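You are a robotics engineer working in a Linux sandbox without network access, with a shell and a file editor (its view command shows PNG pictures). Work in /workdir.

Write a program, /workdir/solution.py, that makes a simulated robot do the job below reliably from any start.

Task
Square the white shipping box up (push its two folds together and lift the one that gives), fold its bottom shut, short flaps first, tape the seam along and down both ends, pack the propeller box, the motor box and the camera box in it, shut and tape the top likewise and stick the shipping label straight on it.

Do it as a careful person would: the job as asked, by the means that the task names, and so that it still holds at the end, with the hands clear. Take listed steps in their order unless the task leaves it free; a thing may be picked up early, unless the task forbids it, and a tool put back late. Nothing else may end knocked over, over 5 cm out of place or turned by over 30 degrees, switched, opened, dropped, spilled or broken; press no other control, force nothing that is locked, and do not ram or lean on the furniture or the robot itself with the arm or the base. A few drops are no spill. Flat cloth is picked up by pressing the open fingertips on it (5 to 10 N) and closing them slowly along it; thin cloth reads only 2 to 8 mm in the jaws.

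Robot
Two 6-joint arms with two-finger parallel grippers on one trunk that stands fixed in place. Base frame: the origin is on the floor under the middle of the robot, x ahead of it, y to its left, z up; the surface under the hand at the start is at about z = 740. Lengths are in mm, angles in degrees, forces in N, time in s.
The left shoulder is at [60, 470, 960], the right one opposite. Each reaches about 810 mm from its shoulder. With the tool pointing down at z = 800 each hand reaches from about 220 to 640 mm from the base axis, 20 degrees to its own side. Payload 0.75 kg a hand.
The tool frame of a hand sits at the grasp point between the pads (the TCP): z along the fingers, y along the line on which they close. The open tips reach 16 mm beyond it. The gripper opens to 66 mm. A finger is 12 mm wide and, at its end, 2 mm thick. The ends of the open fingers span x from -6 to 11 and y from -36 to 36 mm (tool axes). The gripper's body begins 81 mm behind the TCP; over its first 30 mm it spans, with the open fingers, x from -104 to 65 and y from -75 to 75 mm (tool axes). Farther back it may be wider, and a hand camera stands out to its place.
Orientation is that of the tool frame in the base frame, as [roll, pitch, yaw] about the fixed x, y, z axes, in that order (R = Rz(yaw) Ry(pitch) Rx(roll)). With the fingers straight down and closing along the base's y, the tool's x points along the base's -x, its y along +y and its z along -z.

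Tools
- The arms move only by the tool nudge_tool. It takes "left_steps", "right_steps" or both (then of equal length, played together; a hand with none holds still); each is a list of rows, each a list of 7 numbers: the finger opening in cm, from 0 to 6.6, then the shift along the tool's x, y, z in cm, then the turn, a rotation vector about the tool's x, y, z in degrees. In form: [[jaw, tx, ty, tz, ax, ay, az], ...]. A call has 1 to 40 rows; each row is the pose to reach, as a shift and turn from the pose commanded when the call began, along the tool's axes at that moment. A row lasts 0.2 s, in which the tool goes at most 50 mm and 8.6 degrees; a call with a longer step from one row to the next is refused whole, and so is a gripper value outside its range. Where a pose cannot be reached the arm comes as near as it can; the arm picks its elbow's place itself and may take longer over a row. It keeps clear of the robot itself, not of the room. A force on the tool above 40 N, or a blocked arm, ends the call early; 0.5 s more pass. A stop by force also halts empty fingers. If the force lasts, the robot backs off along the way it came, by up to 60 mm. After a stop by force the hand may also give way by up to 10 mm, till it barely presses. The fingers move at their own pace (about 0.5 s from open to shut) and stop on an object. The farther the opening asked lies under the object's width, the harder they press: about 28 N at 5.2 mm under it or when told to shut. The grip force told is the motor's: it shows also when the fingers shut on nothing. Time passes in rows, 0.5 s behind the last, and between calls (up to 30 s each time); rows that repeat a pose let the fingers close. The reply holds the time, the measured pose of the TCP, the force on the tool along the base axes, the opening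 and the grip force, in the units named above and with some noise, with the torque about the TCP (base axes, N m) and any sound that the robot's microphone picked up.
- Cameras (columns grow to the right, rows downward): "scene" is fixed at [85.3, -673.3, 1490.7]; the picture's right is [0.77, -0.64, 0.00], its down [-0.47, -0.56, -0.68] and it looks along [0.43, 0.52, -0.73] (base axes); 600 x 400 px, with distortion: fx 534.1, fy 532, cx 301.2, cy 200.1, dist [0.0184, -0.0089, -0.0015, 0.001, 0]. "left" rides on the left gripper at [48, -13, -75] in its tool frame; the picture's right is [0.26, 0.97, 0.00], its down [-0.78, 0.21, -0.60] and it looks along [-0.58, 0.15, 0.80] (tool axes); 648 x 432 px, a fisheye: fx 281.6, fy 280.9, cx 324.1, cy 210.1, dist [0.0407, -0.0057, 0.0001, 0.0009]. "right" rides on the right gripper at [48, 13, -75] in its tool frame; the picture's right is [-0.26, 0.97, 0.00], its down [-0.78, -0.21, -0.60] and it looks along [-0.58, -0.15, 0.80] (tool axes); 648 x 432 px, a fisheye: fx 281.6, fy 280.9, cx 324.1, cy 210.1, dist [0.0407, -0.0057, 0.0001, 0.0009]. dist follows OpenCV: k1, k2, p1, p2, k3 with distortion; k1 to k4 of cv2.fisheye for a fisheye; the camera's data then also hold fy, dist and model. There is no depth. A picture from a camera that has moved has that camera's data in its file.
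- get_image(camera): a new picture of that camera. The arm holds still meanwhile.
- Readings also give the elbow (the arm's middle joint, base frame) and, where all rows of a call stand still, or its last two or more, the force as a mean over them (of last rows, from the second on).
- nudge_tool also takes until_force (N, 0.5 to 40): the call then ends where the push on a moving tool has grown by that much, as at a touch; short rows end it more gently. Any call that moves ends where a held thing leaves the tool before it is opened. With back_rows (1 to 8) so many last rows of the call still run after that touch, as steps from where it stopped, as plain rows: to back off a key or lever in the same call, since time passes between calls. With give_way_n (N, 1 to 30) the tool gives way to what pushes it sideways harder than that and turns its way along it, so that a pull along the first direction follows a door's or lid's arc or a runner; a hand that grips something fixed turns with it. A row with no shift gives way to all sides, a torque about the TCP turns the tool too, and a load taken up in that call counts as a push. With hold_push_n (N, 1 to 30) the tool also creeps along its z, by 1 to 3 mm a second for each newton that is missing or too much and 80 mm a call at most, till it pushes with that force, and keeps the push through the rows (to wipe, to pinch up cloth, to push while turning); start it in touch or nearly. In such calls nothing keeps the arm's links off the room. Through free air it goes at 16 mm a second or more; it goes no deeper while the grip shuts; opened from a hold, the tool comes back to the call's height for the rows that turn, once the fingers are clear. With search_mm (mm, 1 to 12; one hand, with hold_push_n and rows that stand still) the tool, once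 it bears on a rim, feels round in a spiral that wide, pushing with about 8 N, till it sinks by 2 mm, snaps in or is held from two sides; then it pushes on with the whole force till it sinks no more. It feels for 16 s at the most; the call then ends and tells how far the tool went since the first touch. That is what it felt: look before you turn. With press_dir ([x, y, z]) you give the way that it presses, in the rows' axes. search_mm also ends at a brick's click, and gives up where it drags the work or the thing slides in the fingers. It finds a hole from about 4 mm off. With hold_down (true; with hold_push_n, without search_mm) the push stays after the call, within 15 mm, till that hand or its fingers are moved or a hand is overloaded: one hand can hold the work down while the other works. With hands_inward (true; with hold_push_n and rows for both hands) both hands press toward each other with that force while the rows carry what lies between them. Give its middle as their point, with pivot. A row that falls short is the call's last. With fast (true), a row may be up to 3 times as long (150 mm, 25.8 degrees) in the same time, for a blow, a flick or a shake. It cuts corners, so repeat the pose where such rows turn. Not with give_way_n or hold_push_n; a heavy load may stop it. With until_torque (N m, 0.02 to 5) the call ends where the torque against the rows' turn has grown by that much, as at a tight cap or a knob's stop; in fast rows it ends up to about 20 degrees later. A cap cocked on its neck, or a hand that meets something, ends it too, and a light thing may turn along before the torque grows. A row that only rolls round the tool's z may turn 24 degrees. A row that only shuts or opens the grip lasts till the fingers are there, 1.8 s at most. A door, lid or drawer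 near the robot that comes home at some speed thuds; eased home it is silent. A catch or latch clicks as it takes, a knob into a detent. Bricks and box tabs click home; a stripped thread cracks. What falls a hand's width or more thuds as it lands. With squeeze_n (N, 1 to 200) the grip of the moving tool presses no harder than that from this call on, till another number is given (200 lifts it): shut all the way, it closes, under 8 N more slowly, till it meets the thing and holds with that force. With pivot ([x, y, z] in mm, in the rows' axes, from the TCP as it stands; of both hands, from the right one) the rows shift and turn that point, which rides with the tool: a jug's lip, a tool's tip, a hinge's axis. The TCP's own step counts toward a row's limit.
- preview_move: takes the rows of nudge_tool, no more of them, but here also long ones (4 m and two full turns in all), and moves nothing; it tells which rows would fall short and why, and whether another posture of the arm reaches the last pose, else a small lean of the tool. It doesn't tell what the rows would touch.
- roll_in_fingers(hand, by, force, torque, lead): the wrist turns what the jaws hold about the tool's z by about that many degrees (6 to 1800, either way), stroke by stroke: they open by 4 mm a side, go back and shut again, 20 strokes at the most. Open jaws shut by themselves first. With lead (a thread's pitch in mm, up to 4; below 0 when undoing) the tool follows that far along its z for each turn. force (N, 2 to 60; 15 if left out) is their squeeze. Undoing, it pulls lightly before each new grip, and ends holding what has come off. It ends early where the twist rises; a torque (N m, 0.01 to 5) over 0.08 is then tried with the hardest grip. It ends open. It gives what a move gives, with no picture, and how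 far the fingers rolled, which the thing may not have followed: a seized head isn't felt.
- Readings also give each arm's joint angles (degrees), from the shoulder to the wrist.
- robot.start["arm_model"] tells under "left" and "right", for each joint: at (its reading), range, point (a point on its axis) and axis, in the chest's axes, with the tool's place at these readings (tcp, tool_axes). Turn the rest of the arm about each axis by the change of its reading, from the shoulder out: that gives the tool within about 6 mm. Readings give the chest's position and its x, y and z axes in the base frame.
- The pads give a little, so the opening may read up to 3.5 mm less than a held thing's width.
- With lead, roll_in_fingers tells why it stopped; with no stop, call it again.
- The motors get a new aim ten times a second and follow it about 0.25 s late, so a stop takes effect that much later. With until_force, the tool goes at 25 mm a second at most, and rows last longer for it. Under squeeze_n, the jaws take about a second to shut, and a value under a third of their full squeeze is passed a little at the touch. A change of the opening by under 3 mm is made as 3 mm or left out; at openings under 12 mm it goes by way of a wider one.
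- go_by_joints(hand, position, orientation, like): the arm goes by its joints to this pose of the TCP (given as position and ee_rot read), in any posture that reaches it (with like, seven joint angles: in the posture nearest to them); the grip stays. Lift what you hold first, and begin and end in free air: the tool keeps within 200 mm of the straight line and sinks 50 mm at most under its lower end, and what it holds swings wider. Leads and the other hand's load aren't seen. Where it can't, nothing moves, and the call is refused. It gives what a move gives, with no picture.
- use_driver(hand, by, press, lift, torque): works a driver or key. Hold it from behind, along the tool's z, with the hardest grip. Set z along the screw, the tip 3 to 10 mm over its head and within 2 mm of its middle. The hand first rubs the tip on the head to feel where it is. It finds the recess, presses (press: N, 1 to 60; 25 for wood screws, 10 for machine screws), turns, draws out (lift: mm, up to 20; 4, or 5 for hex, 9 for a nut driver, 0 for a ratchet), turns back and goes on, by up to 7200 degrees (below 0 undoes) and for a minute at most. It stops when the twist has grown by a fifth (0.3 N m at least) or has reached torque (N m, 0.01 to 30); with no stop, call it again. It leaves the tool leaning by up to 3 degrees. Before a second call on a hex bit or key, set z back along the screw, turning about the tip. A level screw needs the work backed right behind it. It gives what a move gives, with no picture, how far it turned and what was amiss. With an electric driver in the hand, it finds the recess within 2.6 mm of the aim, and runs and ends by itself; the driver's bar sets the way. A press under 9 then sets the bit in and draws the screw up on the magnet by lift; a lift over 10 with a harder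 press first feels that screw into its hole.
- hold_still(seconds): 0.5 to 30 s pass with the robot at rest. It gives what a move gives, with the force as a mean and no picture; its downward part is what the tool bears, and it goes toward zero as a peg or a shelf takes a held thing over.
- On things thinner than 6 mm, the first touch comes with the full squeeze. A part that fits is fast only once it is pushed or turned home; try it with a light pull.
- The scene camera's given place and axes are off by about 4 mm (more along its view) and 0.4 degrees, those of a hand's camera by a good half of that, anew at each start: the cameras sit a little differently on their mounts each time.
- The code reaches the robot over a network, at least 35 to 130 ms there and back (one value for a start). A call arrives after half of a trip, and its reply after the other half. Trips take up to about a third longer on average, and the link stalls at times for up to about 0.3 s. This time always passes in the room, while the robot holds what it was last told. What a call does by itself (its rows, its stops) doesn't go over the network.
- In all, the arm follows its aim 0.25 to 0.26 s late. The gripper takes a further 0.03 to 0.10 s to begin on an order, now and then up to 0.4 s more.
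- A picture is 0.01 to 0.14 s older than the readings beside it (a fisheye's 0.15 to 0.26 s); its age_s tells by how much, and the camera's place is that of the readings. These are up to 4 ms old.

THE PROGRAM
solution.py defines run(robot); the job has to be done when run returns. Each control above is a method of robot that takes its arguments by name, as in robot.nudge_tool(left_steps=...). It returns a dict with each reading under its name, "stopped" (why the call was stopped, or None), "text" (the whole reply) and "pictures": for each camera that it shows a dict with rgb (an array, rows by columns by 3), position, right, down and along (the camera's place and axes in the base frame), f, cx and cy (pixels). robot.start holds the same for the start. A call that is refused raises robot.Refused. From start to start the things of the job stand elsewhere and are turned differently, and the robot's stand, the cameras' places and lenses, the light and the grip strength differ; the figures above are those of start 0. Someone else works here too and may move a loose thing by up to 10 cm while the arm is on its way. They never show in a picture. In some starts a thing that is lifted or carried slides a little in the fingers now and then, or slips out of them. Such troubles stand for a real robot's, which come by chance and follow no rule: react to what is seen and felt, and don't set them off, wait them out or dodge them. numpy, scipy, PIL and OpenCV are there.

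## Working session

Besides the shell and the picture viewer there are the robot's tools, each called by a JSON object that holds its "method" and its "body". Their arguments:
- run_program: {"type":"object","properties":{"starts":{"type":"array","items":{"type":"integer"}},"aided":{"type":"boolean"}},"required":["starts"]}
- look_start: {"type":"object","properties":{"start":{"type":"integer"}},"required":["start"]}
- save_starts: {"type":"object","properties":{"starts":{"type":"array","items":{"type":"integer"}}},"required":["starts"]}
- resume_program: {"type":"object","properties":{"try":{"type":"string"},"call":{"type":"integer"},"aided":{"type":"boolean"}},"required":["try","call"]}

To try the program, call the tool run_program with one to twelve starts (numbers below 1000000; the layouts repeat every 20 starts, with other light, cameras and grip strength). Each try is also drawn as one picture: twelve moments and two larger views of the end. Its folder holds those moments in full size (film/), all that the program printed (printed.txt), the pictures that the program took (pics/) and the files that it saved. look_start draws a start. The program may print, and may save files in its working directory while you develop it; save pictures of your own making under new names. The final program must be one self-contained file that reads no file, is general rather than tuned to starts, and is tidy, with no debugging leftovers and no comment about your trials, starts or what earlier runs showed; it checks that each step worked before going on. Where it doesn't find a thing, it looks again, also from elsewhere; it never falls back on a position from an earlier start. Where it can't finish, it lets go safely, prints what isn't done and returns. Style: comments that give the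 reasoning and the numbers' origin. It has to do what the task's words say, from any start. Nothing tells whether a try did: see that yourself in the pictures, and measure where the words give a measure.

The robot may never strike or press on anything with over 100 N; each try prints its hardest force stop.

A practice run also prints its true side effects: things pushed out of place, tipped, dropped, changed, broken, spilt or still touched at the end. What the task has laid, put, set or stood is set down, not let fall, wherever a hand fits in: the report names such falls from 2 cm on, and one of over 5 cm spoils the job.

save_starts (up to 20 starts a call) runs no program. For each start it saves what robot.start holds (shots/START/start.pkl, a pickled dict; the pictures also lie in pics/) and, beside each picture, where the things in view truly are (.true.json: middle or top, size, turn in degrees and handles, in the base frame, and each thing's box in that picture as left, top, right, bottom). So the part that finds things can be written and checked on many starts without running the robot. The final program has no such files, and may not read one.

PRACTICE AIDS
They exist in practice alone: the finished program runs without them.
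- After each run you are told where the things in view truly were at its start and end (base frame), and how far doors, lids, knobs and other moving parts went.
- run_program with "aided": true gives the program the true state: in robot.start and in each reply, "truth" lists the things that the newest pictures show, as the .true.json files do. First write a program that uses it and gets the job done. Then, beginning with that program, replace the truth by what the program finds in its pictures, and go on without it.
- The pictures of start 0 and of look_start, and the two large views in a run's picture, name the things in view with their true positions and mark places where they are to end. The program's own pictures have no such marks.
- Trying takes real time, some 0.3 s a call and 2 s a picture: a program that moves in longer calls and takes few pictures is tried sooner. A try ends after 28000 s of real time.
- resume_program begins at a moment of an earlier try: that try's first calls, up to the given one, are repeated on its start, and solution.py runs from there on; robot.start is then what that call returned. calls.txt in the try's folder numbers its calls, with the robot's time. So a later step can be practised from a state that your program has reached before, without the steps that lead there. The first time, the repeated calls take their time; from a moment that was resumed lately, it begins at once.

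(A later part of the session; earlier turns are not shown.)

```bash
cd /workdir && cat final/2bot.py final/5things.py
```

```text
# A joint comes to rest short of its command: by its friction in the way it last turned, and by what its soft
# drive yields to a torque. Both were measured on the arms (degrees; degrees per N m).
FRICTION = vec(0.15, 0.5, 0.42, 0.19, 0.26, 0.2)
FRICTION_PER_NM = vec(0, 0.088, 0, 0, 0, 0)
YIELD_PER_NM = vec(0.3, 0.205, 0.085, 0.54, 0.25, 1.1)
OPEN = 66.0


def joint_torques(points, axes, at, force, last=5):
    """Torques (N m) that a force at a point puts on the joints up to `last`."""
    torques = np.einsum("ij,ij->i", np.cross(at - points, force), axes) / 1000
    torques[last + 1:] = 0
    return torques


class Arm:
    """One arm. `q` are its joints as read; poses are true ones, corrected by the errors that the pictures showed."""

    def __init__(self, hand):
        self.hand = hand
        # Zero errors of the six joints, then the shift and the tilt of the arm's foot (it dips a little forward).
        self.errors = Unknown([1, 1, 1, 3, 3, 3, 4, 4, 3, 0.3, 0.3], [0] * 9 + [0.1, 0.4])
        self.q = self.told = self.opening = self.cmd = self.goal = self.held = None
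        self.way, self.trim, self.push = np.zeros(6), np.zeros(6), np.zeros(3)
        self.jaw = self.jaw_sent = OPEN

    def read(self, reply):
        h = self.hand
        self.told = pose(reply[h + "_position"], Rotation.from_euler("xyz", reply[h + "_ee_rot"], degrees=True).as_matrix())
        self.q = ik(h, self.told, flipped=reply[h + "_joint angles"][5] < 0)
        self.opening = reply[h + "_finger_gap"]

    def foot(self):
        errors, shoulder = self.errors.value, SHOULDER[self.hand]
        R = rotv([errors[9], errors[10], 0])
        return pose(shoulder + errors[6:9] - R @ shoulder, R)

    def pose_at(self, q):
        return self.foot() @ fk(self.hand, q + self.errors.value[:6])

    def joints_at(self, T):
        return ik(self.hand, inv(self.foot()) @ T) - self.errors.value[:6]

    @property
    def pose(self):
        return self.pose_at(self.q)

    def command(self, q, before, push):
        """The pose to command so that the joints come from `before` to q and press with `push` there."""
        self.way = np.where(np.abs(q - before) > 0.03, np.sign(q - before), self.way)
        T, points, axes = chain(self.hand, q)
        weights = [((points[1] + points[2]) / 2, 0.8, 1), ((points[2] + points[3]) / 2, 0.7, 2), (apply(T, [-12, 0, -110]), 0.9, 5)]
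        tip = apply(T, [3.5, 0, 16])
        if self.held:
            weights.append((apply(T @ self.held.in_hand, self.held.middle), self.held.mass, 5))
            tip = apply(T @ self.held.in_hand, self.held.tip)
        torque = sum(joint_torques(points, axes, at, -9.81 * kg * Z, last) for at, kg, last in weights)
        torque -= joint_torques(points, axes, tip, push)
        friction = FRICTION + FRICTION_PER_NM * np.abs(torque)
        return fk(self.hand, q + self.way * friction - YIELD_PER_NM * torque + self.trim)


def subdivide(starts, paths, step, turn):
    """Cuts the hands' paths alike into pieces of at most `step` mm and `turn` degrees."""
    before, rows = dict(starts), {h: [] for h in paths}
    for k in range(len(next(iter(paths.values())))):
        n = max(int(np.ceil(max(np.array(gap(before[h], paths[h][k])) / [step, turn]) - 1e-3)) for h in paths) or 1
        for h in paths:
            rows[h] += [blend(before[h], paths[h][k], (i + 1) / n) for i in range(n)]
            before[h] = paths[h][k]
    return rows


def as_lists(poses):
    return {h: p if isinstance(p, list) else [p] for h, p in poses.items()}


class Bot:
    """Moves the soft arms to true poses, and presses with them by commanding what the wanted force will bend them."""

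    def __init__(self, robot):
        self.robot = robot
        self.arms = {h: Arm(h) for h in HANDS}
        self.read(robot.start)

    def read(self, reply):
        self.reply = reply
        for arm in self.arms.values():
            arm.read(reply)

    def take_over(self, *hands):
        """Rows count from the commanded pose, which no reading tells: command one that holds the arm where it is."""
        for h in hands:
            arm = self.arms[h]
            arm.way, arm.trim = np.zeros(6), np.zeros(6)
            arm.cmd = arm.command(arm.q, arm.q, arm.push)
            try:
                self.read(self.robot.go_by_joints(
                    hand=h, position=arm.cmd[:3, 3].tolist(), like=np.insert(arm.q * MIRROR[h], 2, 0).tolist(),
                    orientation=Rotation.from_matrix(arm.cmd[:3, :3]).as_euler("xyz", degrees=True).tolist()))
            except self.robot.Refused:
                arm.cmd = arm.told
            arm.goal = arm.pose

    def send(self, commands, wait):
        """Plays commanded poses and then `wait` rows at rest. Gives the reason if the robot stopped on the way."""
        rows = subdivide({h: self.arms[h].cmd for h in commands}, commands, 49, 8.5)
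        rows = {h: r + r[-1:] * wait for h, r in rows.items()}
        for first in range(0, len(next(iter(rows.values()))), 40):
            steps = {}
            for h in rows:
                arm, part = self.arms[h], rows[h][first:first + 40]
                shifts = [inv(arm.cmd) @ T for T in part]
                steps[h + "_steps"] = [[arm.jaw / 10, *(D[:3, 3] / 10).tolist(), *logr(D[:3, :3]).tolist()] for D in shifts]
                arm.cmd, arm.jaw_sent = part[-1], arm.jaw
            self.read(self.robot.nudge_tool(**steps))
            stopped = self.reply["stopped"]
            if stopped:
                self.take_over(*rows)
                return stopped
        return None

    def follow(self, joint_rows, push=None, wait=1):
        """Takes the arms through rows of joint angles; `push` is reached within the first three rows.

        The force is reckoned from the motors, and friction alone can trip its stop: then the rest goes at half speed.
        """
        for _ in range(3):
            commands = {}
            for h, rows in joint_rows.items():
                arm, wanted = self.arms[h], np.asarray((push or {}).get(h, np.zeros(3)), float)
                before, commands[h] = arm.q, []
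                for k, q in enumerate(rows):
                    share = min(1.0, (k + 1) / min(3, len(rows)))
                    commands[h].append(arm.command(q, before, arm.push + share * (wanted - arm.push)))
                    before = np.where(np.abs(q - before) > 0.03, q, before)
                arm.goal, arm.push = arm.pose_at(rows[-1]), wanted
            stopped = self.send(commands, wait)
            for arm in self.arms.values():
                if arm.held and arm.opening < arm.held.width - 8:
                    raise Hindered(f"the {arm.held.name} has left the fingers")
            if not stopped:
                return
            k = np.argmin(sum(np.abs(np.array(rows) - self.arms[h].q).sum(axis=1) for h, rows in joint_rows.items()))
            rest = {h: [self.arms[h].q] + rows[k:] for h, rows in joint_rows.items()}
            joint_rows = {h: [q for a, b in zip(rows, rows[1:]) for q in ((a + b) / 2, b)] for h, rows in rest.items()}
        raise Hindered(stopped)

    def move(self, step=25, turn=6, push=None, wait=1, **poses):
        """Moves the hands on straight lines through one pose each, or through lists of as many poses."""
        rows = subdivide({h: self.arms[h].goal for h in poses}, as_lists(poses), step, turn)
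        self.follow({h: [self.arms[h].joints_at(T) for T in rows[h]] for h in rows}, push, wait)

    def settle(self, *hands, tolerance=1.0):
        """In free air: trims the commands until the hands are where they were sent. Straight moves keep the trim."""
        for _ in range(5):
            commands = {}
            for h in hands:
                arm = self.arms[h]
                far, turned = gap(arm.pose, arm.goal)
                if far > tolerance or turned > 0.7 * tolerance:
                    q = arm.joints_at(arm.goal)
                    short = q - arm.q
                    arm.trim = np.clip(arm.trim + np.where(short * arm.way > 0, 0.9, 0.4) * short * (np.abs(short) > 0.03), -2, 2)
                    commands[h] = [arm.command(q, arm.q, arm.push)]
            if not commands:
                return
            if self.send(commands, wait=0):
                raise Hindered("a hand met something")

    def jaws(self, **openings):
        """Sets the openings that the jaws take with the next move."""
        for h, opening in openings.items():
            self.arms[h].jaw = opening

    def grip(self, **openings):
        """Opens or shuts the jaws with the hands still. Card that gives way can stop the call; then it is repeated."""
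        self.jaws(**openings)
        still = {h: [self.arms[h].cmd] for h in openings if openings[h] != self.arms[h].jaw_sent}
        if still and self.send(still, wait=2):
            self.send({h: [self.arms[h].cmd] for h in still}, wait=2)


# ---------------------------------------------------------------------------------------------------------------
# The things of the job. Their sizes were measured in the pictures.


def cuboid(size, centre=(0, 0, 0)):
    return np.array(list(itertools.product((-0.5, 0.5), repeat=3))) * size + centre


class Thing:
    """A rigid thing, on the table (`where` holds x, y and its turn) or in a hand (`slip` is how it has slid there).

    `shapes` are its coloured solids, `own_blocks` the room that it takes, `levels` the heights and colours by which it is
    sought, within `region` and `turns`.
    """

    mass, middle, tip, width, shaded = 0.05, np.zeros(3), np.zeros(3), 0.0, False

    def __init__(self, name):
        self.name, self.holder, self.in_hand, self.met, self.packed = name, None, None, 0.0, False
        # Jaws fix a thing along their own y; it slides across that and turns about it.
        self.where, self.slip = Unknown([60, 60, 30]), Unknown([6, 1.5, 6, 2, 8, 2])

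    @property
    def unknowns(self):
        return [self.slip if self.holder else self.where]

    def frame(self):
        if self.holder:
            return self.holder.pose @ nudged(self.slip.value) @ self.in_hand
        x, y, turn = self.where.value[:3]
        return pose([x, y, self.height], rz(turn))

    def frames(self):
        return [self.frame()] * len(self.shapes)

    def solids(self):
        return [(apply(T, corners), colour) for T, (corners, colour) in zip(self.frames(), self.shapes)]

    def blocks(self):
        return [(self.frame() @ T, half) for T, half in self.own_blocks]

    def own_balls(self):
        return fill(self.own_blocks)

    def at(self, *where):
        """A copy that stands elsewhere, for planning."""
        twin = copy.copy(self)
        twin.holder, twin.where = None, Unknown(self.where.spread, [*where, *self.where.value[len(where):]])
        return twin

    def become(self, twin):
        self.where.expect(twin.where.value)

    def taken_by(self, arm, in_hand):
        self.holder, self.in_hand, arm.held = arm, in_hand, self
        self.slip.expect(0)

    def set_free(self):
        T = self.frame()
        self.where.expect([*T[:2, 3], heading(T[:, 0])])
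        self.holder.held = self.holder = None


class Ware(Thing):
    """One of the three small boxes.

    Its slot: x, y and turn in the shipping box, the roll that keeps the hand off the near flap, and how far from its
    middle it is held. The hand fits in only with its rail along the box, so the wares lie crosswise; and they keep to
    the middle, where the short flaps do not reach when they are creased.
    """

    region, turns = ((160, 700), (-250, 450)), np.arange(-90, 90, 5)

    def __init__(self, name, size, colour, slot):
        super().__init__(name)
        self.slot = slot
        self.size, self.width, self.height = vec(*size), size[1], TABLE + size[2] / 2
        self.shapes, self.own_blocks = [(cuboid(size), colour)], [block([0, 0, 0], size)]
        self.levels = [(TABLE + size[2] - 8, colour)]


class Gun(Thing):
    """The tape gun as it lies: x from the handle to the head, z across the roll. Its tip is the roller's axis."""

    mass, middle, tip, width = 0.45, vec(22, -3, 0), vec(137.5, -52, 0), 21.0
    height, levels = TABLE + 29, [(TABLE + 50, ORANGE), (TABLE + 40, BLUE)]
    region, turns = ((250, 680), (-750, -300)), np.arange(-45, 61, 4)
    roll, hub = (np.array([rz(a) @ [r, 0, z] for a in range(0, 360, 10) for z in zs]) + [35, 7, 0] for r, zs in ((54, (-24, 24)), (35.6, (26.2, 26.3))))
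    handle = np.vstack([cuboid(size, [-89, -17, 0]) for size in ([127, 21, 26], [123, 11, 36])])
    own_blocks = [block([35, 7, 0], [108, 56, 56], rz(a)) for a in (0, 60, 120)] + [
        block([-89, -17, 0], [127, 22, 36]), block([113, -35, 0], [85, 28, 56], rz(-35)), block([-25, 0, -26], [50, 50, 6])]

    @property
    def shapes(self):
        """A hand that has its camera on the side of the head sees the hub, whose outline is the clearest."""
        return [(self.hub, BLUE)] if self.holder and self.in_hand[0, 0] > 0 else [(self.roll, ORANGE), (self.handle, BLUE)]


class Label(Thing):
    """The label on its feeder: x points from its free end, which overhangs by 24 mm, to the end that sticks."""

    mass, height, levels = 0.0, TABLE + 75, [(TABLE + 75, WHITE)]
    region, turns = ((330, 750), (-80, 360)), np.arange(-60, 61, 4)
    shapes, own_blocks = [(cuboid([114, 76, 0.2]), WHITE)], [block([0, 0, 0], [114, 76, 4])]


class Feeder(Thing):
    """It is placed by the label on it."""

    height, shapes, own_blocks = TABLE + 37.5, [], [block([26, 0, 0], [118, 120, 75])]


class Leaflet(Thing):
    """It stands like a roof, with the ridge along y."""

    height, levels = TABLE, [(TABLE + 5, WHITE), (TABLE + 60, WHITE)]
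    region, turns = ((560, 920), (-420, 60)), np.arange(-30, 31, 3)
    shapes = [(np.array([[x, y, z] for y in (-210, 210) for x, z in ((-96.5, 0), (96.5, 0), (0, 265))]), WHITE)]
    own_blocks = [block([side * 43.5, 0, 131], [10, 420, 282], ry(-side * 20)) for side in (1, -1)]


LONG, SHORT, CARD, FLAP = 220.0, 150.0, 3.5, 75.0    # inside
LONG_HINGE, SHORT_HINGE = 50.5, 46.5                 # from the walls' middle: the short flaps fold under the long ones
HINGES = (SHORT_HINGE, SHORT_HINGE, LONG_HINGE, LONG_HINGE)


class Box(Thing):
    """The shipping box. Its y runs along the long walls, its z along the tube, toward the flaps that are worked on.

    `where` also holds the corner angle (0 flat, 90 square), `flaps` the angles (0 upright, 90 shut) of those flaps at
    +y, -y, +x and -x. It lies on the long wall at -x, stands on its open top flaps, or stands on its shut bottom.
    """

    region = (200, 600), (-330, 100)
    shapes = [(part, WHITE) for length, hinge in zip((SHORT, SHORT, LONG, LONG), HINGES) for part in (
        cuboid([CARD, length, 2 * hinge], [CARD / 2, 0, 0]), *[cuboid([CARD, length - 6, FLAP], [0, 0, FLAP / 2])] * 2)]

    def __init__(self):
        super().__init__("shipping box")
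        self.where, self.flaps = Unknown([60, 60, 30, 10], [0, 0, 0, 2]), Unknown([3] * 4)
        self.stance = "lying"

    @property
    def unknowns(self):
        return [self.where] if self.stance == "lying" else [self.where, self.flaps]

    @property
    def height(self):
        return TABLE + {"lying": CARD, "on flaps": LONG_HINGE + FLAP, "on bottom": LONG_HINGE + CARD / 2}[self.stance]

    @property
    def turns(self):
        return np.arange(-45, 46 if self.stance == "lying" else 135, 3)

    @property
    def shaded(self):
        return self.stance != "lying"

    @property
    def levels(self):
        return [(self.height + dz, WHITE) for dz in ((3 + SHORT / 2 * sin(self.corner - 2),) if self.stance == "lying" else (-40, 40))]

    @property
    def corner(self):
        return self.where.value[3]

    def ground(self):
        """On the table, under the middle of the tube or, while it lies, of the wall that it lies on."""
        x, y, turn = self.where.value[:3]
        return pose([x, y, TABLE], rz(turn))

    def frame(self):
        T = shifted(self.ground(), (self.height - TABLE) * Z)
        return T @ pose(R=ry(-90)) @ pose(rz(self.corner) @ (-SHORT / 2 * Y)) if self.stance == "lying" else T

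    def rim(self):
        """Level with the hinges of the long flaps; shut, these lie with half their thickness above it."""
        return self.frame() @ pose(LONG_HINGE * Z)

    def frames(self):
        middle, across = self.frame(), rz(self.corner) @ -Y
        walls = [pose(LONG / 2 * Y, rz(self.corner)), pose(-LONG / 2 * Y, rz(self.corner + 180)),
                 pose(SHORT / 2 * across), pose(-SHORT / 2 * across, rz(180))]
        below = rx(180) @ ry(-90 * (self.stance == "on bottom"))
        return [middle @ wall @ part for wall, hinge, angle in zip(walls, HINGES, self.flaps.value) for part in (
            np.eye(4), pose([CARD / 2, 0, hinge], ry(-angle)), pose([CARD / 2, 0, -hinge], below))]

    def blocks(self):
        return [(T @ pose(corners.mean(axis=0)), np.ptp(corners, axis=0) / 2) for T, (corners, _) in zip(self.frames(), self.shapes)]

    def balls(self):
        return np.vstack([moved(T, balls) for T, balls in zip(self.frames(), PANEL_BALLS)])

    def inner_points(self):
        """Points on the walls, well inside their edges."""
        spots = np.array([(CARD / 2, y, z) for y in np.linspace(-1, 1, 9) for z in np.linspace(-42, 42, 5)])
        return np.vstack([apply(T, spots * [1, length / 2 - 6, 1]) for T, length in zip(self.frames()[::3], (SHORT, SHORT, LONG, LONG))])

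    def floor_points(self):
        """Points inside the upright box, level with the tops of the wares."""
        return apply(self.ground(), [(x, y, 36) for x in range(-70, 71, 7) for y in range(-105, 106, 7)])

    def tape_track(self):
        """Points that the tape has to cover on the seam and on each end, with the normals there."""
        rim = self.rim()
        seam = apply(rim, [(x, y, CARD) for x in (-9, 9) for y in range(-104, 105, 8)]), rim[:3, 2]
        return [seam] + [(apply(rim, [(x, side * (LONG / 2 + CARD), z) for x in (-9, 9) for z in range(-40, -9, 5)]), side * rim[:3, 1]) for side in (1, -1)]

    def footing(self):
        """The corners on which it rests."""
        if self.stance == "lying":
            return apply(self.ground(), cuboid([2 * LONG_HINGE, LONG + SHORT, 0], [0, -SHORT / 2, 0]))
        return np.vstack([apply(T, [[0, -LONG / 2, 0], [0, LONG / 2, 0]]) for T in self.frames()[6::3]])

    def at(self, *where, corner=None, stance=None, flaps=None):
        twin = super().at(*where)
        twin.where.expect([*twin.where.value[:3], twin.corner if corner is None else corner])
        twin.stance = stance or self.stance
        twin.flaps = Unknown(self.flaps.spread, self.flaps.value if flaps is None else flaps)
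        return twin

    def become(self, twin):
        super().become(twin)
        self.stance = twin.stance
        self.flaps.expect(twin.flaps.value)


PANEL_BALLS = [fill([block(corners.mean(axis=0), np.ptp(corners, axis=0))]) for corners, _ in Box.shapes]
```

```bash
cd /workdir && cat tools/off.py tools/why.py src/dev.py; cat tools/feas.py
```

```text
"""offline view of a run: J=load(run,state); shot(n); draw(shots,things)"""
import sys,pickle,glob,json,os
from PIL import Image,ImageDraw
for f in sorted(glob.glob('/workdir/final/[1-9]*.py')): exec(compile(open(f).read(),f,'exec'))
np.set_printoptions(suppress=True,linewidth=200,precision=1)
class Unpick(pickle.Unpickler):
    def persistent_load(s,k): return None if k=='robot' else globals()[k]
def load(run,n):
    global RUN,CAMS
    RUN=glob.glob('/workdir/runs/%s*'%run)[0];CAMS=pickle.load(open(RUN+'/cams.pkl','rb'))
    J=Job.__new__(Job);J.__dict__.update(Unpick(open(RUN+'/state%d.pkl'%n,'rb')).load());return J
def shot(n):
    cam,T,*B=CAMS[n];P=sorted((p for p in glob.glob(RUN+'/pics/*.png') if '/000_' not in p),key=lambda p:int(p.split('/')[-1].split('_')[0]));f=P[sorted(CAMS).index(n)-len(CAMS)][:-4];assert f.endswith(cam),(f,cam);pic=json.load(open(f+'.json'));pic['rgb']=np.array(Image.open(f+'.png').convert('RGB'))
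    pic.setdefault('model','pinhole')
    s=Shot(pic,lambda:T,[],B[0] if B else np.array([[0,0,-9000,1.]]));s.n=n;return s
PAL=np.array([(0,110,0),(255,255,255),(255,255,0),(255,0,0),(0,0,255),(255,140,0),(90,90,90),(0,0,0),(140,80,20)],np.uint8)
def draw(shots,things,others=(),kinds=True,cols=None,reach=3,out='/workdir/v/m.png',crop=None):
    rows=[]
    for s in shots:
        im=s.rgb.copy();pts=[]
        for t,(solid,P,N,off) in edge_matches(s,things,others,reach).items():
            for p,o in zip(s.pixels(P),off):
                if np.isfinite(p).all(): cv2.circle(im,(int(round(p[0])),int(round(p[1]))),1,(0,255,255) if abs(o)<1.5 else (255,0,255),-1);pts.append(p)
        ims=[im]+([PAL[s.kind]] if kinds else [])
        if crop and pts:
            c=np.clip(np.mean(pts,axis=0),crop/2,np.array(im.shape[1::-1])-crop/2).astype(int);ims=[i[c[1]-crop//2:c[1]+crop//2,c[0]-crop//2:c[0]+crop//2] for i in ims]
        else: ims=[np.pad(i,((0,432-i.shape[0]),(0,648-i.shape[1]),(0,0))) for i in ims]
        ims[0]=cv2.putText(np.ascontiguousarray(ims[0]),str(s.n),(3,14),0,0.5,(255,255,0));rows.append(np.hstack(ims))
    cols=cols or 1;rows+=[rows[0]*0]*(-len(rows)%cols)
    Image.fromarray(np.vstack([np.hstack(rows[k:k+cols]) for k in range(0,len(rows),cols)])).save(out)
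"""why(J, space, action, *args): lists the tightest constraints of a rehearsal"""
def why(J, space, action, *args, top=4):
    rec=[]; orig=Rehearsal.travel
    def travel(self, **poses):
        for h,T in poses.items():
            arm=self.arms[h]; q=arm.joints_at(T); balls=true_balls(arm,q,self.jaw[h],self.load[h]); body=balls[:LINK_BALLS+len(HAND_BALLS)]
            def worst(sp,b):
                g=[sp.gap(x[None]) for x in b]; k=int(np.argmin(g)); return g[k],k,b[k,:3].round()
            stretch=REACH-np.linalg.norm(T[:3,3]-HAND*T[:3,2]-SHOULDER[h]); lim=np.minimum(Q_MAX-q,np.where(np.arange(6)==2,99,q-Q_MIN))
            p=T[:3,3].round()
            rec.append((stretch,h,'stretch',p)); rec.append((3*lim.min(),h,'q%d'%(lim.argmin()+1),p,q.round()))
            g,k,b=worst(self.space,balls); rec.append((g+5,h,'things',p,k,b))
            g,k,b=worst(BODY,balls); rec.append((g+5,h,'body',p,k,b))
            g,k,b=worst(BODY,arm_balls(h,q,self.jaw[h])); rec.append((g+5,h,'body read',p,k,b))
            rec.append((FEET.gap(balls[LINK_BALLS:])+5,h,'feet',p)); rec.append(((body[:,2]-body[:,3]).min()-TABLE+15,h,'table',p))
        orig(self,**poses)
        if len(self.balls)==2: rec.append((10+apart(*self.balls.values()),'both','apart',*[T[:3,3].round() for T in self.at.values()]))
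    Rehearsal.travel=travel
    try: r=J.rehearse(space,-999,action,*args)
    finally: Rehearsal.travel=orig
    print(action.__name__,'room %.0f'%r.room); seen=set()
    for x in sorted(rec,key=lambda x:x[0]):
        if x[1:3] not in seen and len(seen)<top: seen.add(x[1:3]); print('   %.0f'%x[0],*x[1:])


# ---- development only
import pickle, time, traceback
np.set_printoptions(precision=1, suppress=True, linewidth=220)
_out = open('out.txt', 'w'); _print = print
def log(*a): _print(*a, file=_out, flush=True)
def print(*a): _print(*a); log('PRINT', *a)
RESUME = None; VERB = False
TRUE = {'shipping box': 'white shipping box', 'tape gun': 'blue tape gun'}
class Count:
    def __init__(s, r): s.r = r; s.start = r.start; s.n = 0; s.Refused = r.Refused; s.truth = {}; s.heard = []; s.t = 0
    def __getattr__(s, k):
        f = getattr(s.r, k)
        def g(**kw):
            s.n += 1
            try: r = f(**kw)
            except s.Refused as e: log('  call', s.n, k, 'REFUSED', str(e)[:150]); raise
            s.t = r.get('t', s.t)
            if k == 'get_image':
                for x in r.get('truth') or []: s.truth[x['name']] = dict(x, n=s.n)
                return r
            extra = [l for l in r.get('text', '').split('\n') if l and not l.startswith(('t:', 'left_', 'right_', 'chest', 'left joints', 'right joints', 'stopped in')) and 'stops so far' not in l]
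            s.heard += ['%d:%s' % (s.n, l[7:30]) for l in extra if l.startswith('heard')]; extra = [l for l in extra if not l.startswith('heard')]
            if r.get('stopped') or extra: log('  call', s.n, 'STOP', (r.get('stopped') or '')[:100], [e[:120] for e in extra])
            return r
        return g
class Pick(pickle.Pickler):
    def persistent_id(s, o):
        if isinstance(o, Count): return 'robot'
        if isinstance(o, type) and globals().get(o.__name__) is o: return o.__name__
class Unpick(pickle.Unpickler):
    def persistent_load(s, k): return None if k == 'robot' else globals()[k]
_share = share
def share(shots, points, colour, outward=None):
    v = _share(shots, points, colour, outward)
    if colour == MAT or v < 0.9: log('    share', colour, len(points), '%.2f' % v)
    return v
class Dev(Job):
    def views(s, targets, *a):
        shots = super().views(targets, *a)
        if a:
            rim = s.box.rim()
            log('    tape', *[''.join('.+#'[int(2.99 * _share(shots, apply(rim, [(x, side * 113.5, z) for x in (-9, 0, 9)]), TAPE, side * rim[:3, 1]))] for z in range(-2, -75, -5)) for side in (-1, 1)],
                ''.join('.+#'[int(2.99 * _share(shots, apply(rim, [(x, y, CARD) for x in (-9, 9)]), TAPE, Z))] for y in range(-108, 109, 6)),
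                'facing', *['%.2f' % (unit(x.frames()[0][:3, 3] - t) @ rim[:3, 1]) for x, t in zip(shots[1:], targets)])
        return shots
    def n(s): return s.robot.n
    def shoot(s, camera):
        shot = super().shoot(camera); shot.n = s.n(); shot.camera = camera
        s.__dict__.setdefault('cams', {})[s.n()] = (camera, shot.frames()[0], np.vstack([true_balls(a, a.q, a.opening) for a in s.arms.values()])); return shot
    def tell(s, thing):
        tr = s.robot.truth; fresh = lambda k: tr[k] if k in tr and tr[k]['n'] > s.n() - 4 else None
        if thing is s.box:
            a = ' '.join(''.join(w[0] for w in k.replace('white shipping ', '').split()[1:3]).upper() + '=%.0f' % v['now'] for k, v in sorted(tr.items()) if 'now' in v and fresh(k) and abs(v['now']) > 3)
            t = fresh('white shipping box'); off = ''
            if t:
                W = [T @ [CARD / 2, 0, 0, 1] for T in thing.frames()[6::3]]
                d = min((w[:3] - t['centre'] for w in W), key=np.linalg.norm); off = 'off %s yaw %s tilt %s' % (d, t.get('yaw'), t.get('tilt'))
            return '%s %s fl %s met %.2f | %s %s' % (thing.stance, thing.where.value, thing.flaps.value.round(), thing.met, off, a)
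        t = fresh(next((k for k in tr if thing.name in k and (thing.name != 'label' or k.endswith('label'))), ''))
        T = thing.frame()
        return '%s %s %.1f met %.2f | %s' % (thing.name, T[:3, 3], heading(T[:, 0]), thing.met, 'off %s yaw %s tilt %s' % (T[:3, 3] - t['centre'], t.get('yaw'), t.get('tilt')) if t else '')
    def look(s, thing, *g):
        shots = super().look(thing, *g); thing.met = max([x.met for x in g] or [-1])
        log('  ', s.n(), 'look', s.tell(thing), *(['%.2f' % x.met for x in g] if VERB else [])); s.dump(); return shots
    def arrive(s, thing, **poses):
        super().arrive(thing, **poses)
        if thing is not s.box and VERB: log('  ', s.n(), 'arrive', s.tell(thing))
    def hold(s, hand, thing, grasp):
        r = super().hold(hand, thing, grasp); D = inv(grasp) @ r
        if VERB or thing.met < 0.5 or (np.array(gap(grasp, r)) > [5, 5]).any(): log('  ', s.n(), 'hold', s.tell(thing), 'moved', D[:3, 3], logr(D[:3, :3]))
        return r
    def do(s, action, thing, *args, touching=()):
        b = s.best(-200, s.space([thing, *touching]), action, thing, *args); n = s.n()
        log(' ', n, action.__name__, thing.name[:6], *(['room %.0f' % b.room, b.way] if b else ['NO ROOM']), *[a.where.value for a in args if isinstance(a, Box)])
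        try: super().do(action, thing, *args, touching=touching)
        finally:
            if s.robot.heard: log('    heard', ' '.join(s.robot.heard)); s.robot.heard = []
    def dump(s): pickle.dump(s.__dict__.get('cams'), open('cams.pkl', 'wb'))
    def attempt(s, name, act):
        with open('state%d.pkl' % s.n(), 'wb') as f: Pick(f).dump(s.__dict__)
        log('STEP', s.n(), name, 't=%.0f cpu=%.0f' % (s.robot.t, time.process_time()))
        if name == STOP_AT: raise SystemExit
        return super().attempt(name, act)
    def take_over(s, *hands):
        if not (RESUME and s.n() == RESUME[1]): super().take_over(*hands)
    def work(s):
        if RESUME: s.gun_home = s.home
        super().work()
    def survey(s):
        if RESUME: return
        super().survey()
        log('  survey', *['%.2f' % t.met for t in s.things[:6]], s.box.where.value, *[s.arms[h].errors.value[:6] for h in HANDS])
STOP_AT = None
def run(robot):
    job = Dev.__new__(Dev) if RESUME else Dev(Count(robot))
    if RESUME:
        d = Unpick(open('/workdir/runs/%s/state%d.pkl' % RESUME, 'rb')).load(); d['robot'] = Count(robot); job.__dict__.update(dict(jams=0, jammed=False, skew=None), **d); job.robot.n = RESUME[1]
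        for a in job.arms.values(): a.jaw_sent = a.jaw
        Dev.home = job.gun_home
    try: job.run()
    except SystemExit: pass
    except Exception: log(traceback.format_exc())
    job.dump(); log('END', job.n(), 't=%.0f cpu=%.0f' % (job.robot.t, time.process_time()))
import sys,pickle,time,glob,os
for f in sorted(glob.glob('/workdir/final/[1-9]*.py')): exec(compile(open(f).read(),f,'exec'))
np.set_printoptions(suppress=True,linewidth=200,precision=0)
L=pickle.load(open('/workdir/v/layouts.pkl','rb'))
class R0: start=pickle.load(open('/workdir/shots/10/start.pkl','rb'))
exec(open('/workdir/tools/why.py').read())
VERB=os.environ.get('V')
share=lambda shots,points,colour,outward=None: 0 if outward is None else 1
class Sim(Job):
    """ideal robot, no vision"""
    def __init__(p,k):
        super().__init__(R0);p.k=k;l=L[k];p.log=[]
        p.things=p.wares+[p.box,p.gun,p.label,p.feeder,p.leaflet]
        for t in p.things: t.where.expect(l['label' if t is p.feeder else t.name])
        for h in HANDS: p.arms[h].errors.expect(l['err'][h]);p.arms[h].goal=p.arms[h].pose
        p.mat=l['mat'];p.fixed=[block([500, y, TABLE], [1000, 1000, 80]) for y in (p.mat[:, 0, 1].min() - 570, p.mat[:, 0, 1].max() + 570)]
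    def take_over(p,*h): pass
    def survey(p): p.travel(**REST)
    def follow(p,rows,push=None,wait=1):
        for h,R in rows.items(): a=p.arms[h];a.q=R[-1];a.goal=a.pose;a.opening=max(a.jaw,a.held.width if a.held else 0)
    def settle(p,*a,**k): pass
    def grip(p,**o):
        p.jaws(**o)
        for h in o: p.arms[h].opening=p.arms[h].jaw_sent=o[h]
    def shoot(p,c): pass
    def look(p,thing,*g):
        if g: thing.become(g[0])
        p.views([thing.frame()[:3,3]]*2)
    def arrive(p,thing,**poses): p.travel(**poses)
    def hold(p,hand,thing,grasp):
        if not thing.holder: thing.taken_by(p.arms[hand],inv(grasp));p.arms[hand].opening=thing.width
        return inv(thing.in_hand)
    def park(p,ware,swept,box):
        a=ware.where.value.copy();t=time.time();r=super().park(ware,swept,box)
        if r or time.time()-t>0.3:
            p.log.append(('park:' if r else 'NOPARK:')+ware.name[0])
            if VERB: print('   park',ware.name,r,a,ware.where.value,'%.0fs'%(time.time()-t))
        return r
    def do(p,action,thing,*args,touching=()):
        b=p.best(-200,p.space([thing,*touching]),action,thing,*args)
        p.log.append('%s:%.0f'%(action.__name__[:5],min(b.room,99)) if b.room<FAIR or action in (slide,shove,carry) else '.')
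        if VERB and (b.room<AMPLE or VERB=='2'): print('  ',b.way,thing.where.value,*[a.where.value for a in args if isinstance(a,Box)],end=' ');why(p,p.space([thing,*touching]),action,thing,*args,*b.way,top=2)
        super().do(action,thing,*args,touching=touching)
    def note_if_packed(p,ware,shots): ware.packed=True;p.things.remove(ware);return True
    def recover(p): raise GiveUp('hindered')
if __name__=='__main__':
    for k in [int(a) for a in sys.argv[1:]] or L:
        p=Sim(k);t=time.time()
        try: p.survey();p.gun_home=p.gun.at();p.work()
        except GiveUp: pass
        print(k,'%.0fs'%(time.time()-t),' '.join(p.log),flush=True)
```

```bash
cd /workdir && sed -n '698,706p' runs/081_start23/calls.txt | cut -c1-200; grep -l "left the fingers\|not in the fingers\|has slid" runs/0[6-8]*/out.txt | while read f; do echo $f; grep -B2 "left the fingers\|not in the fingers\|has slid" $f | cut -c1-130 | sed -E 's/ +/ /g'; done; ls runs | tail -45 | tr '\n' ' '
```

```text
698 1287.0 s nudge_tool
699 1290.9 s nudge_tool
700 1292.5 s nudge_tool
701 1292.6 s get_image
702 1301.5 s nudge_tool
703 1305.6 s nudge_tool
704 1306.4 s go_by_joints
705 1307.8 s nudge_tool
706 1310.7 s nudge_tool
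runs/064_start10/out.txt
 call 346 STOP stopped in row 16 (right hand): the held thing left the tool; the commanded pose is now the measured []
 heard 346:thud
PRINT While trying to tape the bottom: the tape gun has left the fingers.
runs/076_start23/out.txt
 559 pick tape g room 24 ()
 call 570 STOP stopped in row 8 (right hand): the held thing left the tool; the commanded pose is now the measured []
PRINT While trying to tape the top: the tape gun has left the fingers.
--
 678 pick tape g room 6 ()
 call 689 STOP stopped in row 8 (right hand): the held thing left the tool; the commanded pose is now the measured []
PRINT While trying to tape the top: the tape gun has left the fingers.
runs/077_start23/out.txt
(-40, 4, 0, -1) rel [-40.4 -17.4 4.4] off [3.4 2.6 0. ] gap 21.6 F 32.7 3/23 3/48 3/47
 call 528 STOP stopped in row 2 (right hand): the held thing left the tool; the commanded pose is now the measured []
PRINT While trying to tape the bottom: the tape gun has left the fingers.
--
(-40, 4, 0, -1) rel [-40.1 -17.3 3.9] off [3.9 1.8 0. ] gap 21.6 F 32.8 2/26 2/49 2/48
 call 858 STOP stopped in row 6 (right hand): the held thing left the tool; the commanded pose is now the measured []
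PRINT While trying to tape the bottom: the tape gun has left the fingers.
runs/081_start23/out.txt
 700 put tape g room 36 ()
 call 703 STOP stopped in row 14 (right hand): the held thing left the tool; the commanded pose is now the measured []
PRINT While trying to tape the top: the tape gun has left the fingers.
057_start20 057_start21 057_start22 057_start23 057_start24 057_start25 057_start26 057_start27 057_start28 057_start29 057_start30 057_start31 058_start32 058_start33 058_start34 058_start35 058_start36 058_start37 058_start38 058_start39 059_start10 060_start10 061_start10 062_start10 063_start10 064_start10 065_start10 066_start10 067_start10 068_start10 069_start23 069_start25 069_start30 070_start30 071_start30 072_start30 073_start25 074_start25 075_start25 076_start23 077_start23 078_start23 079_start23 080_start30 081_start23 
```

```bash
cd /workdir && cat final/4see.py
```

```text
# ---------------------------------------------------------------------------------------------------------------
# Seeing. Things are convex solids of known size and colour. Their outlines are matched to the edges in the
# pictures, and one least-squares fit places the things and the cameras (and so corrects the arms' readings).

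MAT, WHITE, YELLOW, RED, BLUE, ORANGE, OTHER, UNSEEN, BROWN = range(9)
TAPE = ORANGE, YELLOW, BROWN    # in the shade it is paler, and in the mat's green light less red


def project(cam, pose_cam, pts):
    """Pixels of base-frame points; NaN for those that the lens does not show."""
    p = apply(inv(pose_cam), np.atleast_2d(pts))
    k = cam["dist"]
    if cam["model"] == "fisheye":
        r = np.maximum(np.hypot(p[:, 0], p[:, 1]), 1e-9)
        t = np.arctan2(r, p[:, 2])
        t2 = t * t
        s = t * (1 + t2 * (k[0] + t2 * (k[1] + t2 * (k[2] + t2 * k[3])))) / r
        x, y = p[:, 0] * s, p[:, 1] * s
    else:
        z = np.maximum(p[:, 2], 1.0)
        a, b = np.clip(p[:, 0] / z, -1.5, 1.5), np.clip(p[:, 1] / z, -1.5, 1.5)
        r2 = a * a + b * b
        s = 1 + r2 * (k[0] + r2 * (k[1] + r2 * k[4]))
        x = a * s + 2 * k[2] * a * b + k[3] * (r2 + 2 * a * a)
        y = b * s + k[2] * (r2 + 2 * b * b) + 2 * k[3] * a * b
    return np.column_stack([cam["f"] * x + cam["cx"], cam["fy"] * y + cam["cy"]])


def rays(cam, pose_cam, px):
    px = np.asarray(px, float).reshape(-1, 1, 2)
    K = np.array([[cam["f"], 0, cam["cx"]], [0, cam["fy"], cam["cy"]], [0, 0, 1]])
    undistort = cv2.fisheye.undistortPoints if cam["model"] == "fisheye" else cv2.undistortPoints
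    n = undistort(px, K, np.asarray(cam["dist"], float)).reshape(-1, 2)
    d = np.column_stack([n, np.ones(len(n))])
    return d / np.linalg.norm(d, axis=1, keepdims=True) @ pose_cam[:3, :3].T


def told_pose(cam):
    R = np.column_stack([cam["right"], cam["down"], cam["along"]])
    u, _, vt = np.linalg.svd(R)
    return pose(cam["position"], u @ vt)


def colours(rgb):
    """Colour class of each pixel. Logarithms of channel ratios do not change with brightness."""
    level = np.log(cv2.GaussianBlur(rgb, (0, 0), 0.8).astype(np.float32) + 4)
    green = level[..., 1]
    r, b = level[..., 0] - green, level[..., 2] - green
    mat = (r + b < -0.25) & (r + b > -0.7) & (np.abs(r - b + 0.13) < 0.33)
    lit = green > 3.5
    shade = np.median(green[mat & lit]) if (mat & lit).sum() > 3000 else 4.7
    kinds = {MAT: mat & lit,
             WHITE: (np.abs(r + b) < 0.2) & (np.abs(r - b) < 0.33) & (green > shade - 0.1),
             YELLOW: (b < -0.5) & (r < -0.27 * b) & (r > -0.2),
             ORANGE: (b < -0.47) & (r > -0.27 * b) & (r < -0.9 * b),
             RED: (r > 0.35) & (b > -0.4 * r) & (b < 0.3),
             BLUE: (b - r > 0.6) & (b > 0.22),
             BROWN: (r - b > 0.42) & (r > 0) & lit}
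    return np.select(list(kinds.values()), list(kinds), OTHER).astype(np.uint8)


class Shot:
    """A picture, and the camera's pose as a function of the unknowns. `balls` cover the robot."""

    def __init__(self, picture, carrier, unknowns, balls):
        self.lens, self.rgb, self.carrier = picture, picture["rgb"], carrier
        self.play = Unknown([0.7] * 3 + [0.12] * 3)
        self.unknowns = [*unknowns, self.play]
        height, width = self.rgb.shape[:2]
        coarse = np.mgrid[2:height:4, 2:width:4][::-1].transpose(1, 2, 0)
        T = self.frames()[0]
        sight = rays(picture, T, coarse)
        balls = balls[np.linalg.norm(balls[:, :3] - T[:3, 3], axis=1) > balls[:, 3] + 12]
        to_ball = balls[:, :3] - T[:3, 3]
        distance = np.linalg.norm(to_ball, axis=1)
        cover = np.cos(np.arcsin(balls[:, 3] / distance) + np.radians(1.5))
        hidden = (sight @ (to_ball.T / distance) > cover).any(axis=1)
        # The fisheyes are black beyond some 63 degrees from their axis.
        hidden |= sight @ T[:3, 2] < np.cos(np.radians(61))
        self.kind = colours(self.rgb)
        self.kind[cv2.resize(hidden.reshape(coarse.shape[:2]).astype(np.uint8), (width, height), interpolation=cv2.INTER_NEAREST) > 0] = UNSEEN

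    def frames(self):
        return [self.carrier() @ nudged(self.play.value)]

    def pixels(self, points):
        return project(self.lens, self.frames()[0], points)

    def kind_at(self, px):
        px = np.clip(px, -9, 9999).astype(np.float32)
        return cv2.remap(self.kind, px[..., 0], px[..., 1], cv2.INTER_NEAREST, borderValue=UNSEEN)


def outline(corners, eye):
    """The silhouette of a convex solid: its corners from the eye, and outward normals of the planes through its sides."""
    sight = corners - eye
    middle = sight.mean(axis=0)
    flat = sight @ axes_zx(middle, [0.3, 0.9, 0.1])
    flat = 1000 * flat[:, :2] / np.maximum(flat[:, 2:], 5)
    ring = sight[cv2.convexHull(flat.astype(np.float32), returnPoints=False).ravel()]
    normals = np.cross(ring, np.roll(ring, -1, axis=0))
    normals /= np.maximum(np.linalg.norm(normals, axis=1, keepdims=True), 1e-9)
    return ring, normals * -np.sign(normals @ middle)[:, None]


def within(normals, sight):
    return (sight @ normals.T < 0).all(axis=1)


def border(inside, outside):
    """Where along lines of half-pixel steps the one kind lies 2.5 to 4 pixels before and the other as far after."""
    return inside[:, :-16] & inside[:, 3:-13] & outside[:, 16:] & outside[:, 13:-3]


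def edge_matches(shot, things, others, reach):
    """Samples the things' outlines and seeks each sample's edge up to `reach` pixels along its normal.

    Gives per thing: the solid's number, the point, its normal, and how far out the edge was seen (pixels; NaN if not).
    """
    T, f = shot.frames()[0], shot.lens["f"]
    eye = T[:3, 3]
    cones = [(thing, k, colour, *outline(corners, eye)) for thing in [*things, *others] for k, (corners, colour) in enumerate(thing.solids())]
    found = {}
    for thing in things:
        parts = []
        for owner, k, colour, ring, normals in cones:
            if owner is thing:
                side = np.roll(ring, -1, axis=0) - ring
                ends = np.cumsum(np.linalg.norm(np.cross(ring, side), axis=1) / (ring ** 2).sum(axis=1) * f)
                along = np.interp(np.arange(2.0, ends[-1], 4.0), np.r_[0, ends], np.arange(len(ends) + 1))
                i = along.astype(int)
                parts.append(np.column_stack([ring[i] + (along - i)[:, None] * side[i], normals[i], np.tile([k, colour], (len(i), 1))]))
        sight, normal, (solid, colour) = (lambda a: (a[:, :3], a[:, 3:6], a[:, 6:].T.astype(int)))(np.vstack(parts))
        pixel = np.linalg.norm(sight, axis=1, keepdims=True) / f
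        free = sight @ T[:3, 2] > 0.3 * f * pixel[:, 0]
        for out in (0.3, 4 + reach / 2):
            for cone in cones:
                free &= ~within(cone[4], sight + out * pixel * normal)
        px = project(shot.lens, T, eye + sight)
        free &= shot.kind_at(px[None])[0] != UNSEEN if len(px) else free
        if free.sum() < 3:
            continue
        sight, normal, solid, colour, pixel, px = (a[free] for a in (sight, normal, solid, colour, pixel, px))
        across = project(shot.lens, T, eye + sight + pixel * normal) - px
        steps = np.arange(-reach - 4, reach + 4.1, 0.5)
        line = (px[:, None] + across[:, None] * steps[:, None]).astype(np.float32)
        kind = shot.kind_at(line)
        own = kind == colour[:, None]
        # White card in the shade has no colour of its own, but it still stands out against the mat.
        edge = border(own, ~own & (kind != UNSEEN)) | border(own | (kind == OTHER), kind == MAT) & (colour[:, None] == WHITE)
        rgb = cv2.remap(shot.rgb, line[..., 0], line[..., 1], cv2.INTER_LINEAR).astype(np.float32)
        change = np.linalg.norm(rgb[:, 10:-6] - rgb[:, 6:-10], axis=2)
        steps = steps[8:-8]
        score = change * edge * np.exp(-(steps / reach) ** 2)
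        rows, j = np.arange(len(px)), np.clip(score.argmax(axis=1), 1, len(steps) - 2)
        before, peak, after = (change[rows, j + d] for d in (-1, 0, 1))
        offset = steps[j] + 0.5 * np.clip(0.5 * (before - after) / np.minimum(before - 2 * peak + after, -1e-3), -1, 1)
        good = (score.max(axis=1) > 8) & (peak >= np.maximum(before, after) - 2)
        found[thing] = (solid, eye + sight, normal, np.where(good, offset, np.nan))
    return found


def twists(owner, columns, size):
    """How the owner's frames shift and turn (about the origin) with each of the free unknowns."""
    back = np.array([inv(T) for T in owner.frames()])
    out = np.zeros((len(back), 6, size))
    for unknown in owner.unknowns:
        for k, column in enumerate(columns.get(unknown, ())):
            unknown.value[k] += 1e-3
            D = (np.array(owner.frames()) @ back - np.eye(4)) / 1e-3
            unknown.value[k] -= 1e-3
            out[:, :, column] = np.column_stack([D[:, :3, 3], D[:, 2, 1], D[:, 0, 2], D[:, 1, 0]])
    return out


def adjust(matches, free, scatter):
    """One robust Gauss-Newton step on the `free` unknowns. `matches` holds what edge_matches gave for each shot."""
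    ends = np.cumsum([len(u.value) for u in free])
    columns = {u: range(end - len(u.value), end) for u, end in zip(free, ends)}
    moves = {thing: twists(thing, columns, ends[-1]) for thing in {t for found in matches.values() for t in found}}
    J, offsets = [np.zeros((0, ends[-1]))], [np.zeros(0)]
    for shot, found in matches.items():
        eye, camera = shot.frames()[0][:3, 3], twists(shot, columns, ends[-1])
        for thing, match in found.items():
            solid, point, normal, offset = (a[np.isfinite(match[3])] for a in match)
            slope = normal * shot.lens["f"] / np.linalg.norm(point - eye, axis=1, keepdims=True)
            J.append(np.einsum("ni,nik->nk", np.hstack([slope, np.cross(point, slope)]), (moves[thing] - camera)[solid]))
            offsets.append(offset)
    J, offsets = np.vstack(J), np.concatenate(offsets)
    firm = np.concatenate([u.spread for u in free]) ** -2.0
    pull = firm * np.concatenate([u.expected - u.value for u in free])
    step = np.zeros(ends[-1])
    for soft in scatter * vec(4, 2, 1.4, 1, 1):
        weight = 1 / (soft ** 2 + (offsets - J @ step) ** 2) / 3
        normal_matrix = J.T @ (weight[:, None] * J) + np.diag(firm)
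        step = np.linalg.solve(normal_matrix, J.T @ (weight * offsets) + pull)
    doubt = np.sqrt(np.diag(np.linalg.inv(normal_matrix)))
    for u in free:
        u.value += step[columns[u]]
        u.doubt = doubt[columns[u]]


# How far (pixels) the edges are sought in each round of a fit.
NEAR, WIDE = (14, 10, 7, 5, 3, 3), (28, 20, 14, 10, 7, 5, 3, 3)


def fit(shots, things, others=(), also=(), reaches=NEAR):
    """Fits the things (and the unknowns in `also`) to the shots; each then has the share of its outline that was met."""
    free = [u for thing in things for u in thing.unknowns] + [shot.play for shot in shots] + list(also)
    for reach in reaches:
        matches = {shot: edge_matches(shot, things, others, reach) for shot in shots}
        adjust(matches, free, max(0.5, reach / 7))
    for thing in things:
        offsets = np.concatenate([found[thing][3] for found in matches.values() if thing in found] + [np.full(10, np.nan)])
        thing.met = np.mean(np.abs(np.nan_to_num(offsets, nan=9)) < 1.5)


def seek(shots, thing, cell=4.0):
    """Puts the thing where its cross-sections have its colour in all shots and their surroundings have not."""
    turns = thing.turns
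    thing.where.value[:3] = 0
    solids = thing.solids()
    rim = int(max(np.linalg.norm(corners[:, :2], axis=1).max() for corners, _ in solids) / cell) + 7
    xs, ys = (np.arange(low - rim * cell, high + rim * cell, cell) for low, high in thing.region)
    scores = np.zeros((len(turns), len(xs), len(ys)), np.float32)
    for z, colour in thing.levels:
        grid = np.stack([*np.meshgrid(xs, ys, indexing="ij"), np.full(scores.shape[1:], z)], axis=2).reshape(-1, 3)
        votes, voters = np.full(scores.shape[1:], 0.1, np.float32), np.full(scores.shape[1:], 0.3, np.float32)
        for shot in shots:
            kind = shot.kind_at(shot.pixels(grid).reshape(len(xs), len(ys), 2))
            votes += (kind == colour) | (kind == OTHER) & thing.shaded
            voters += kind != UNSEEN
        section = []
        for corners in (corners for corners, c in solids if c == colour):
            height = corners[:, 2] - z
            section += [p for p, h in zip(corners, height) if abs(h) < 7]
            section += [a + (b - a) * ha / (ha - hb) for a, ha in zip(corners, height) for b, hb in zip(corners, height) if ha < 0 < hb]
        for k, turn in enumerate(turns):
            ring = cv2.convexHull(np.round(16 * ((np.array(section) @ rz(turn).T)[:, 1::-1] / cell + rim)).astype(np.int32))
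            body = cv2.fillConvexPoly(np.zeros((2 * rim + 1,) * 2, np.uint8), ring, 1, shift=4)
            around = cv2.dilate(body, np.ones((9, 9), np.uint8)) - body
            inner = body - cv2.erode(body, np.ones((13, 13), np.uint8))
            scores[k] += cv2.filter2D((votes / voters) ** 2, -1, inner / inner.sum() - around / around.sum())
    scores = scores[:, rim:-rim, rim:-rim] / len(thing.levels)
    k, i, j = np.unravel_index(scores.argmax(), scores.shape)
    thing.where.expect([xs[i + rim], ys[j + rim], turns[k], *thing.where.value[3:]])


def blobs(shot, thing):
    """Sight lines (camera axes) to patches on the mat that have the thing's colour and about its size."""
    (corners, colour), T = thing.shapes[0], shot.frames()[0]
    patch = cv2.morphologyEx((shot.kind == colour).astype(np.uint8), cv2.MORPH_CLOSE, np.ones((5, 5), np.uint8))
    found = []
    for contour in cv2.findContours(patch, cv2.RETR_EXTERNAL, cv2.CHAIN_APPROX_SIMPLE)[0]:
        moments = cv2.moments(cv2.convexHull(contour))
        if moments["m00"] < 100:
            continue
        px = vec(moments["m10"], moments["m01"]) / moments["m00"]
        sight = rays(shot.lens, T, px)[0]
        distance = (thing.height - T[2, 3]) / min(sight[2], -0.05)
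        ring = contour[:, 0] - px
        around = shot.kind_at((px + ring * (1 + 5 / np.linalg.norm(ring + 1e-3, axis=1, keepdims=True)))[None])
        area = moments["m00"] * (distance / shot.lens["f"]) ** 2 / np.prod(np.ptp(corners, axis=0)[:2])
        if np.mean(around == MAT) > 0.6 and 0.5 < area < 2.5 and distance < 1100:
            found.append((sight @ T[:3, :3], T[:3, 3] + distance * sight))
    return found


def rough_fit(shots, goods, unknowns):
    """A first correction of the readings, which may be 8 degrees off, from the middles of the coloured boxes."""
    seen = {(shot, thing): blobs(shot, thing) for shot in shots for thing in goods}
    for thing in goods:
        spots = np.array([spot[:2] for shot in shots for _, spot in seen[shot, thing]]).reshape(-1, 2)
        spots = spots[(np.abs(spots - [400, 150]) < [300, 350]).all(axis=1)]
        if len(spots):
            support = np.exp(-np.linalg.norm(spots[:, None] - spots, axis=2) ** 2 / 60 ** 2).sum(axis=1)
            thing.where.expect([*spots[support.argmax()], 0])
    for gate in (80, 50, 30, 20, 12):
        matches = {shot: {} for shot in shots}
        for (shot, thing), patches in seen.items():
            T, middle = shot.frames()[0], thing.frame()[:3, 3]
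            axes = axes_zx(middle - T[:3, 3], T[:3, 0])
            for sight, _ in patches:
                offset = shot.lens["f"] * (T[:3, :3] @ sight) @ axes[:, :2]
                if np.linalg.norm(offset) < gate:
                    matches[shot][thing] = (np.zeros(2, int), np.array([middle, middle]), axes[:, :2].T, offset)
        adjust(matches, [thing.where for thing in goods] + unknowns, gate / 10)


def share(shots, points, colour, outward=None):
    """The share of the points that have this colour (or one of these) in some shot, among those that any shot shows.

    Points on a face with the normal `outward` count only in the shots that face it.
    """
    facing = [shot for shot in shots if outward is None or unit(shot.frames()[0][:3, 3] - points.mean(axis=0)) @ outward > 0.3]
    kinds = np.array([shot.kind_at(shot.pixels(points)[None])[0] for shot in facing] + [np.full(len(points), UNSEEN)])
    return np.isin(kinds, colour).any(axis=0).sum() / max((kinds != UNSEEN).any(axis=0).sum(), 1)
```

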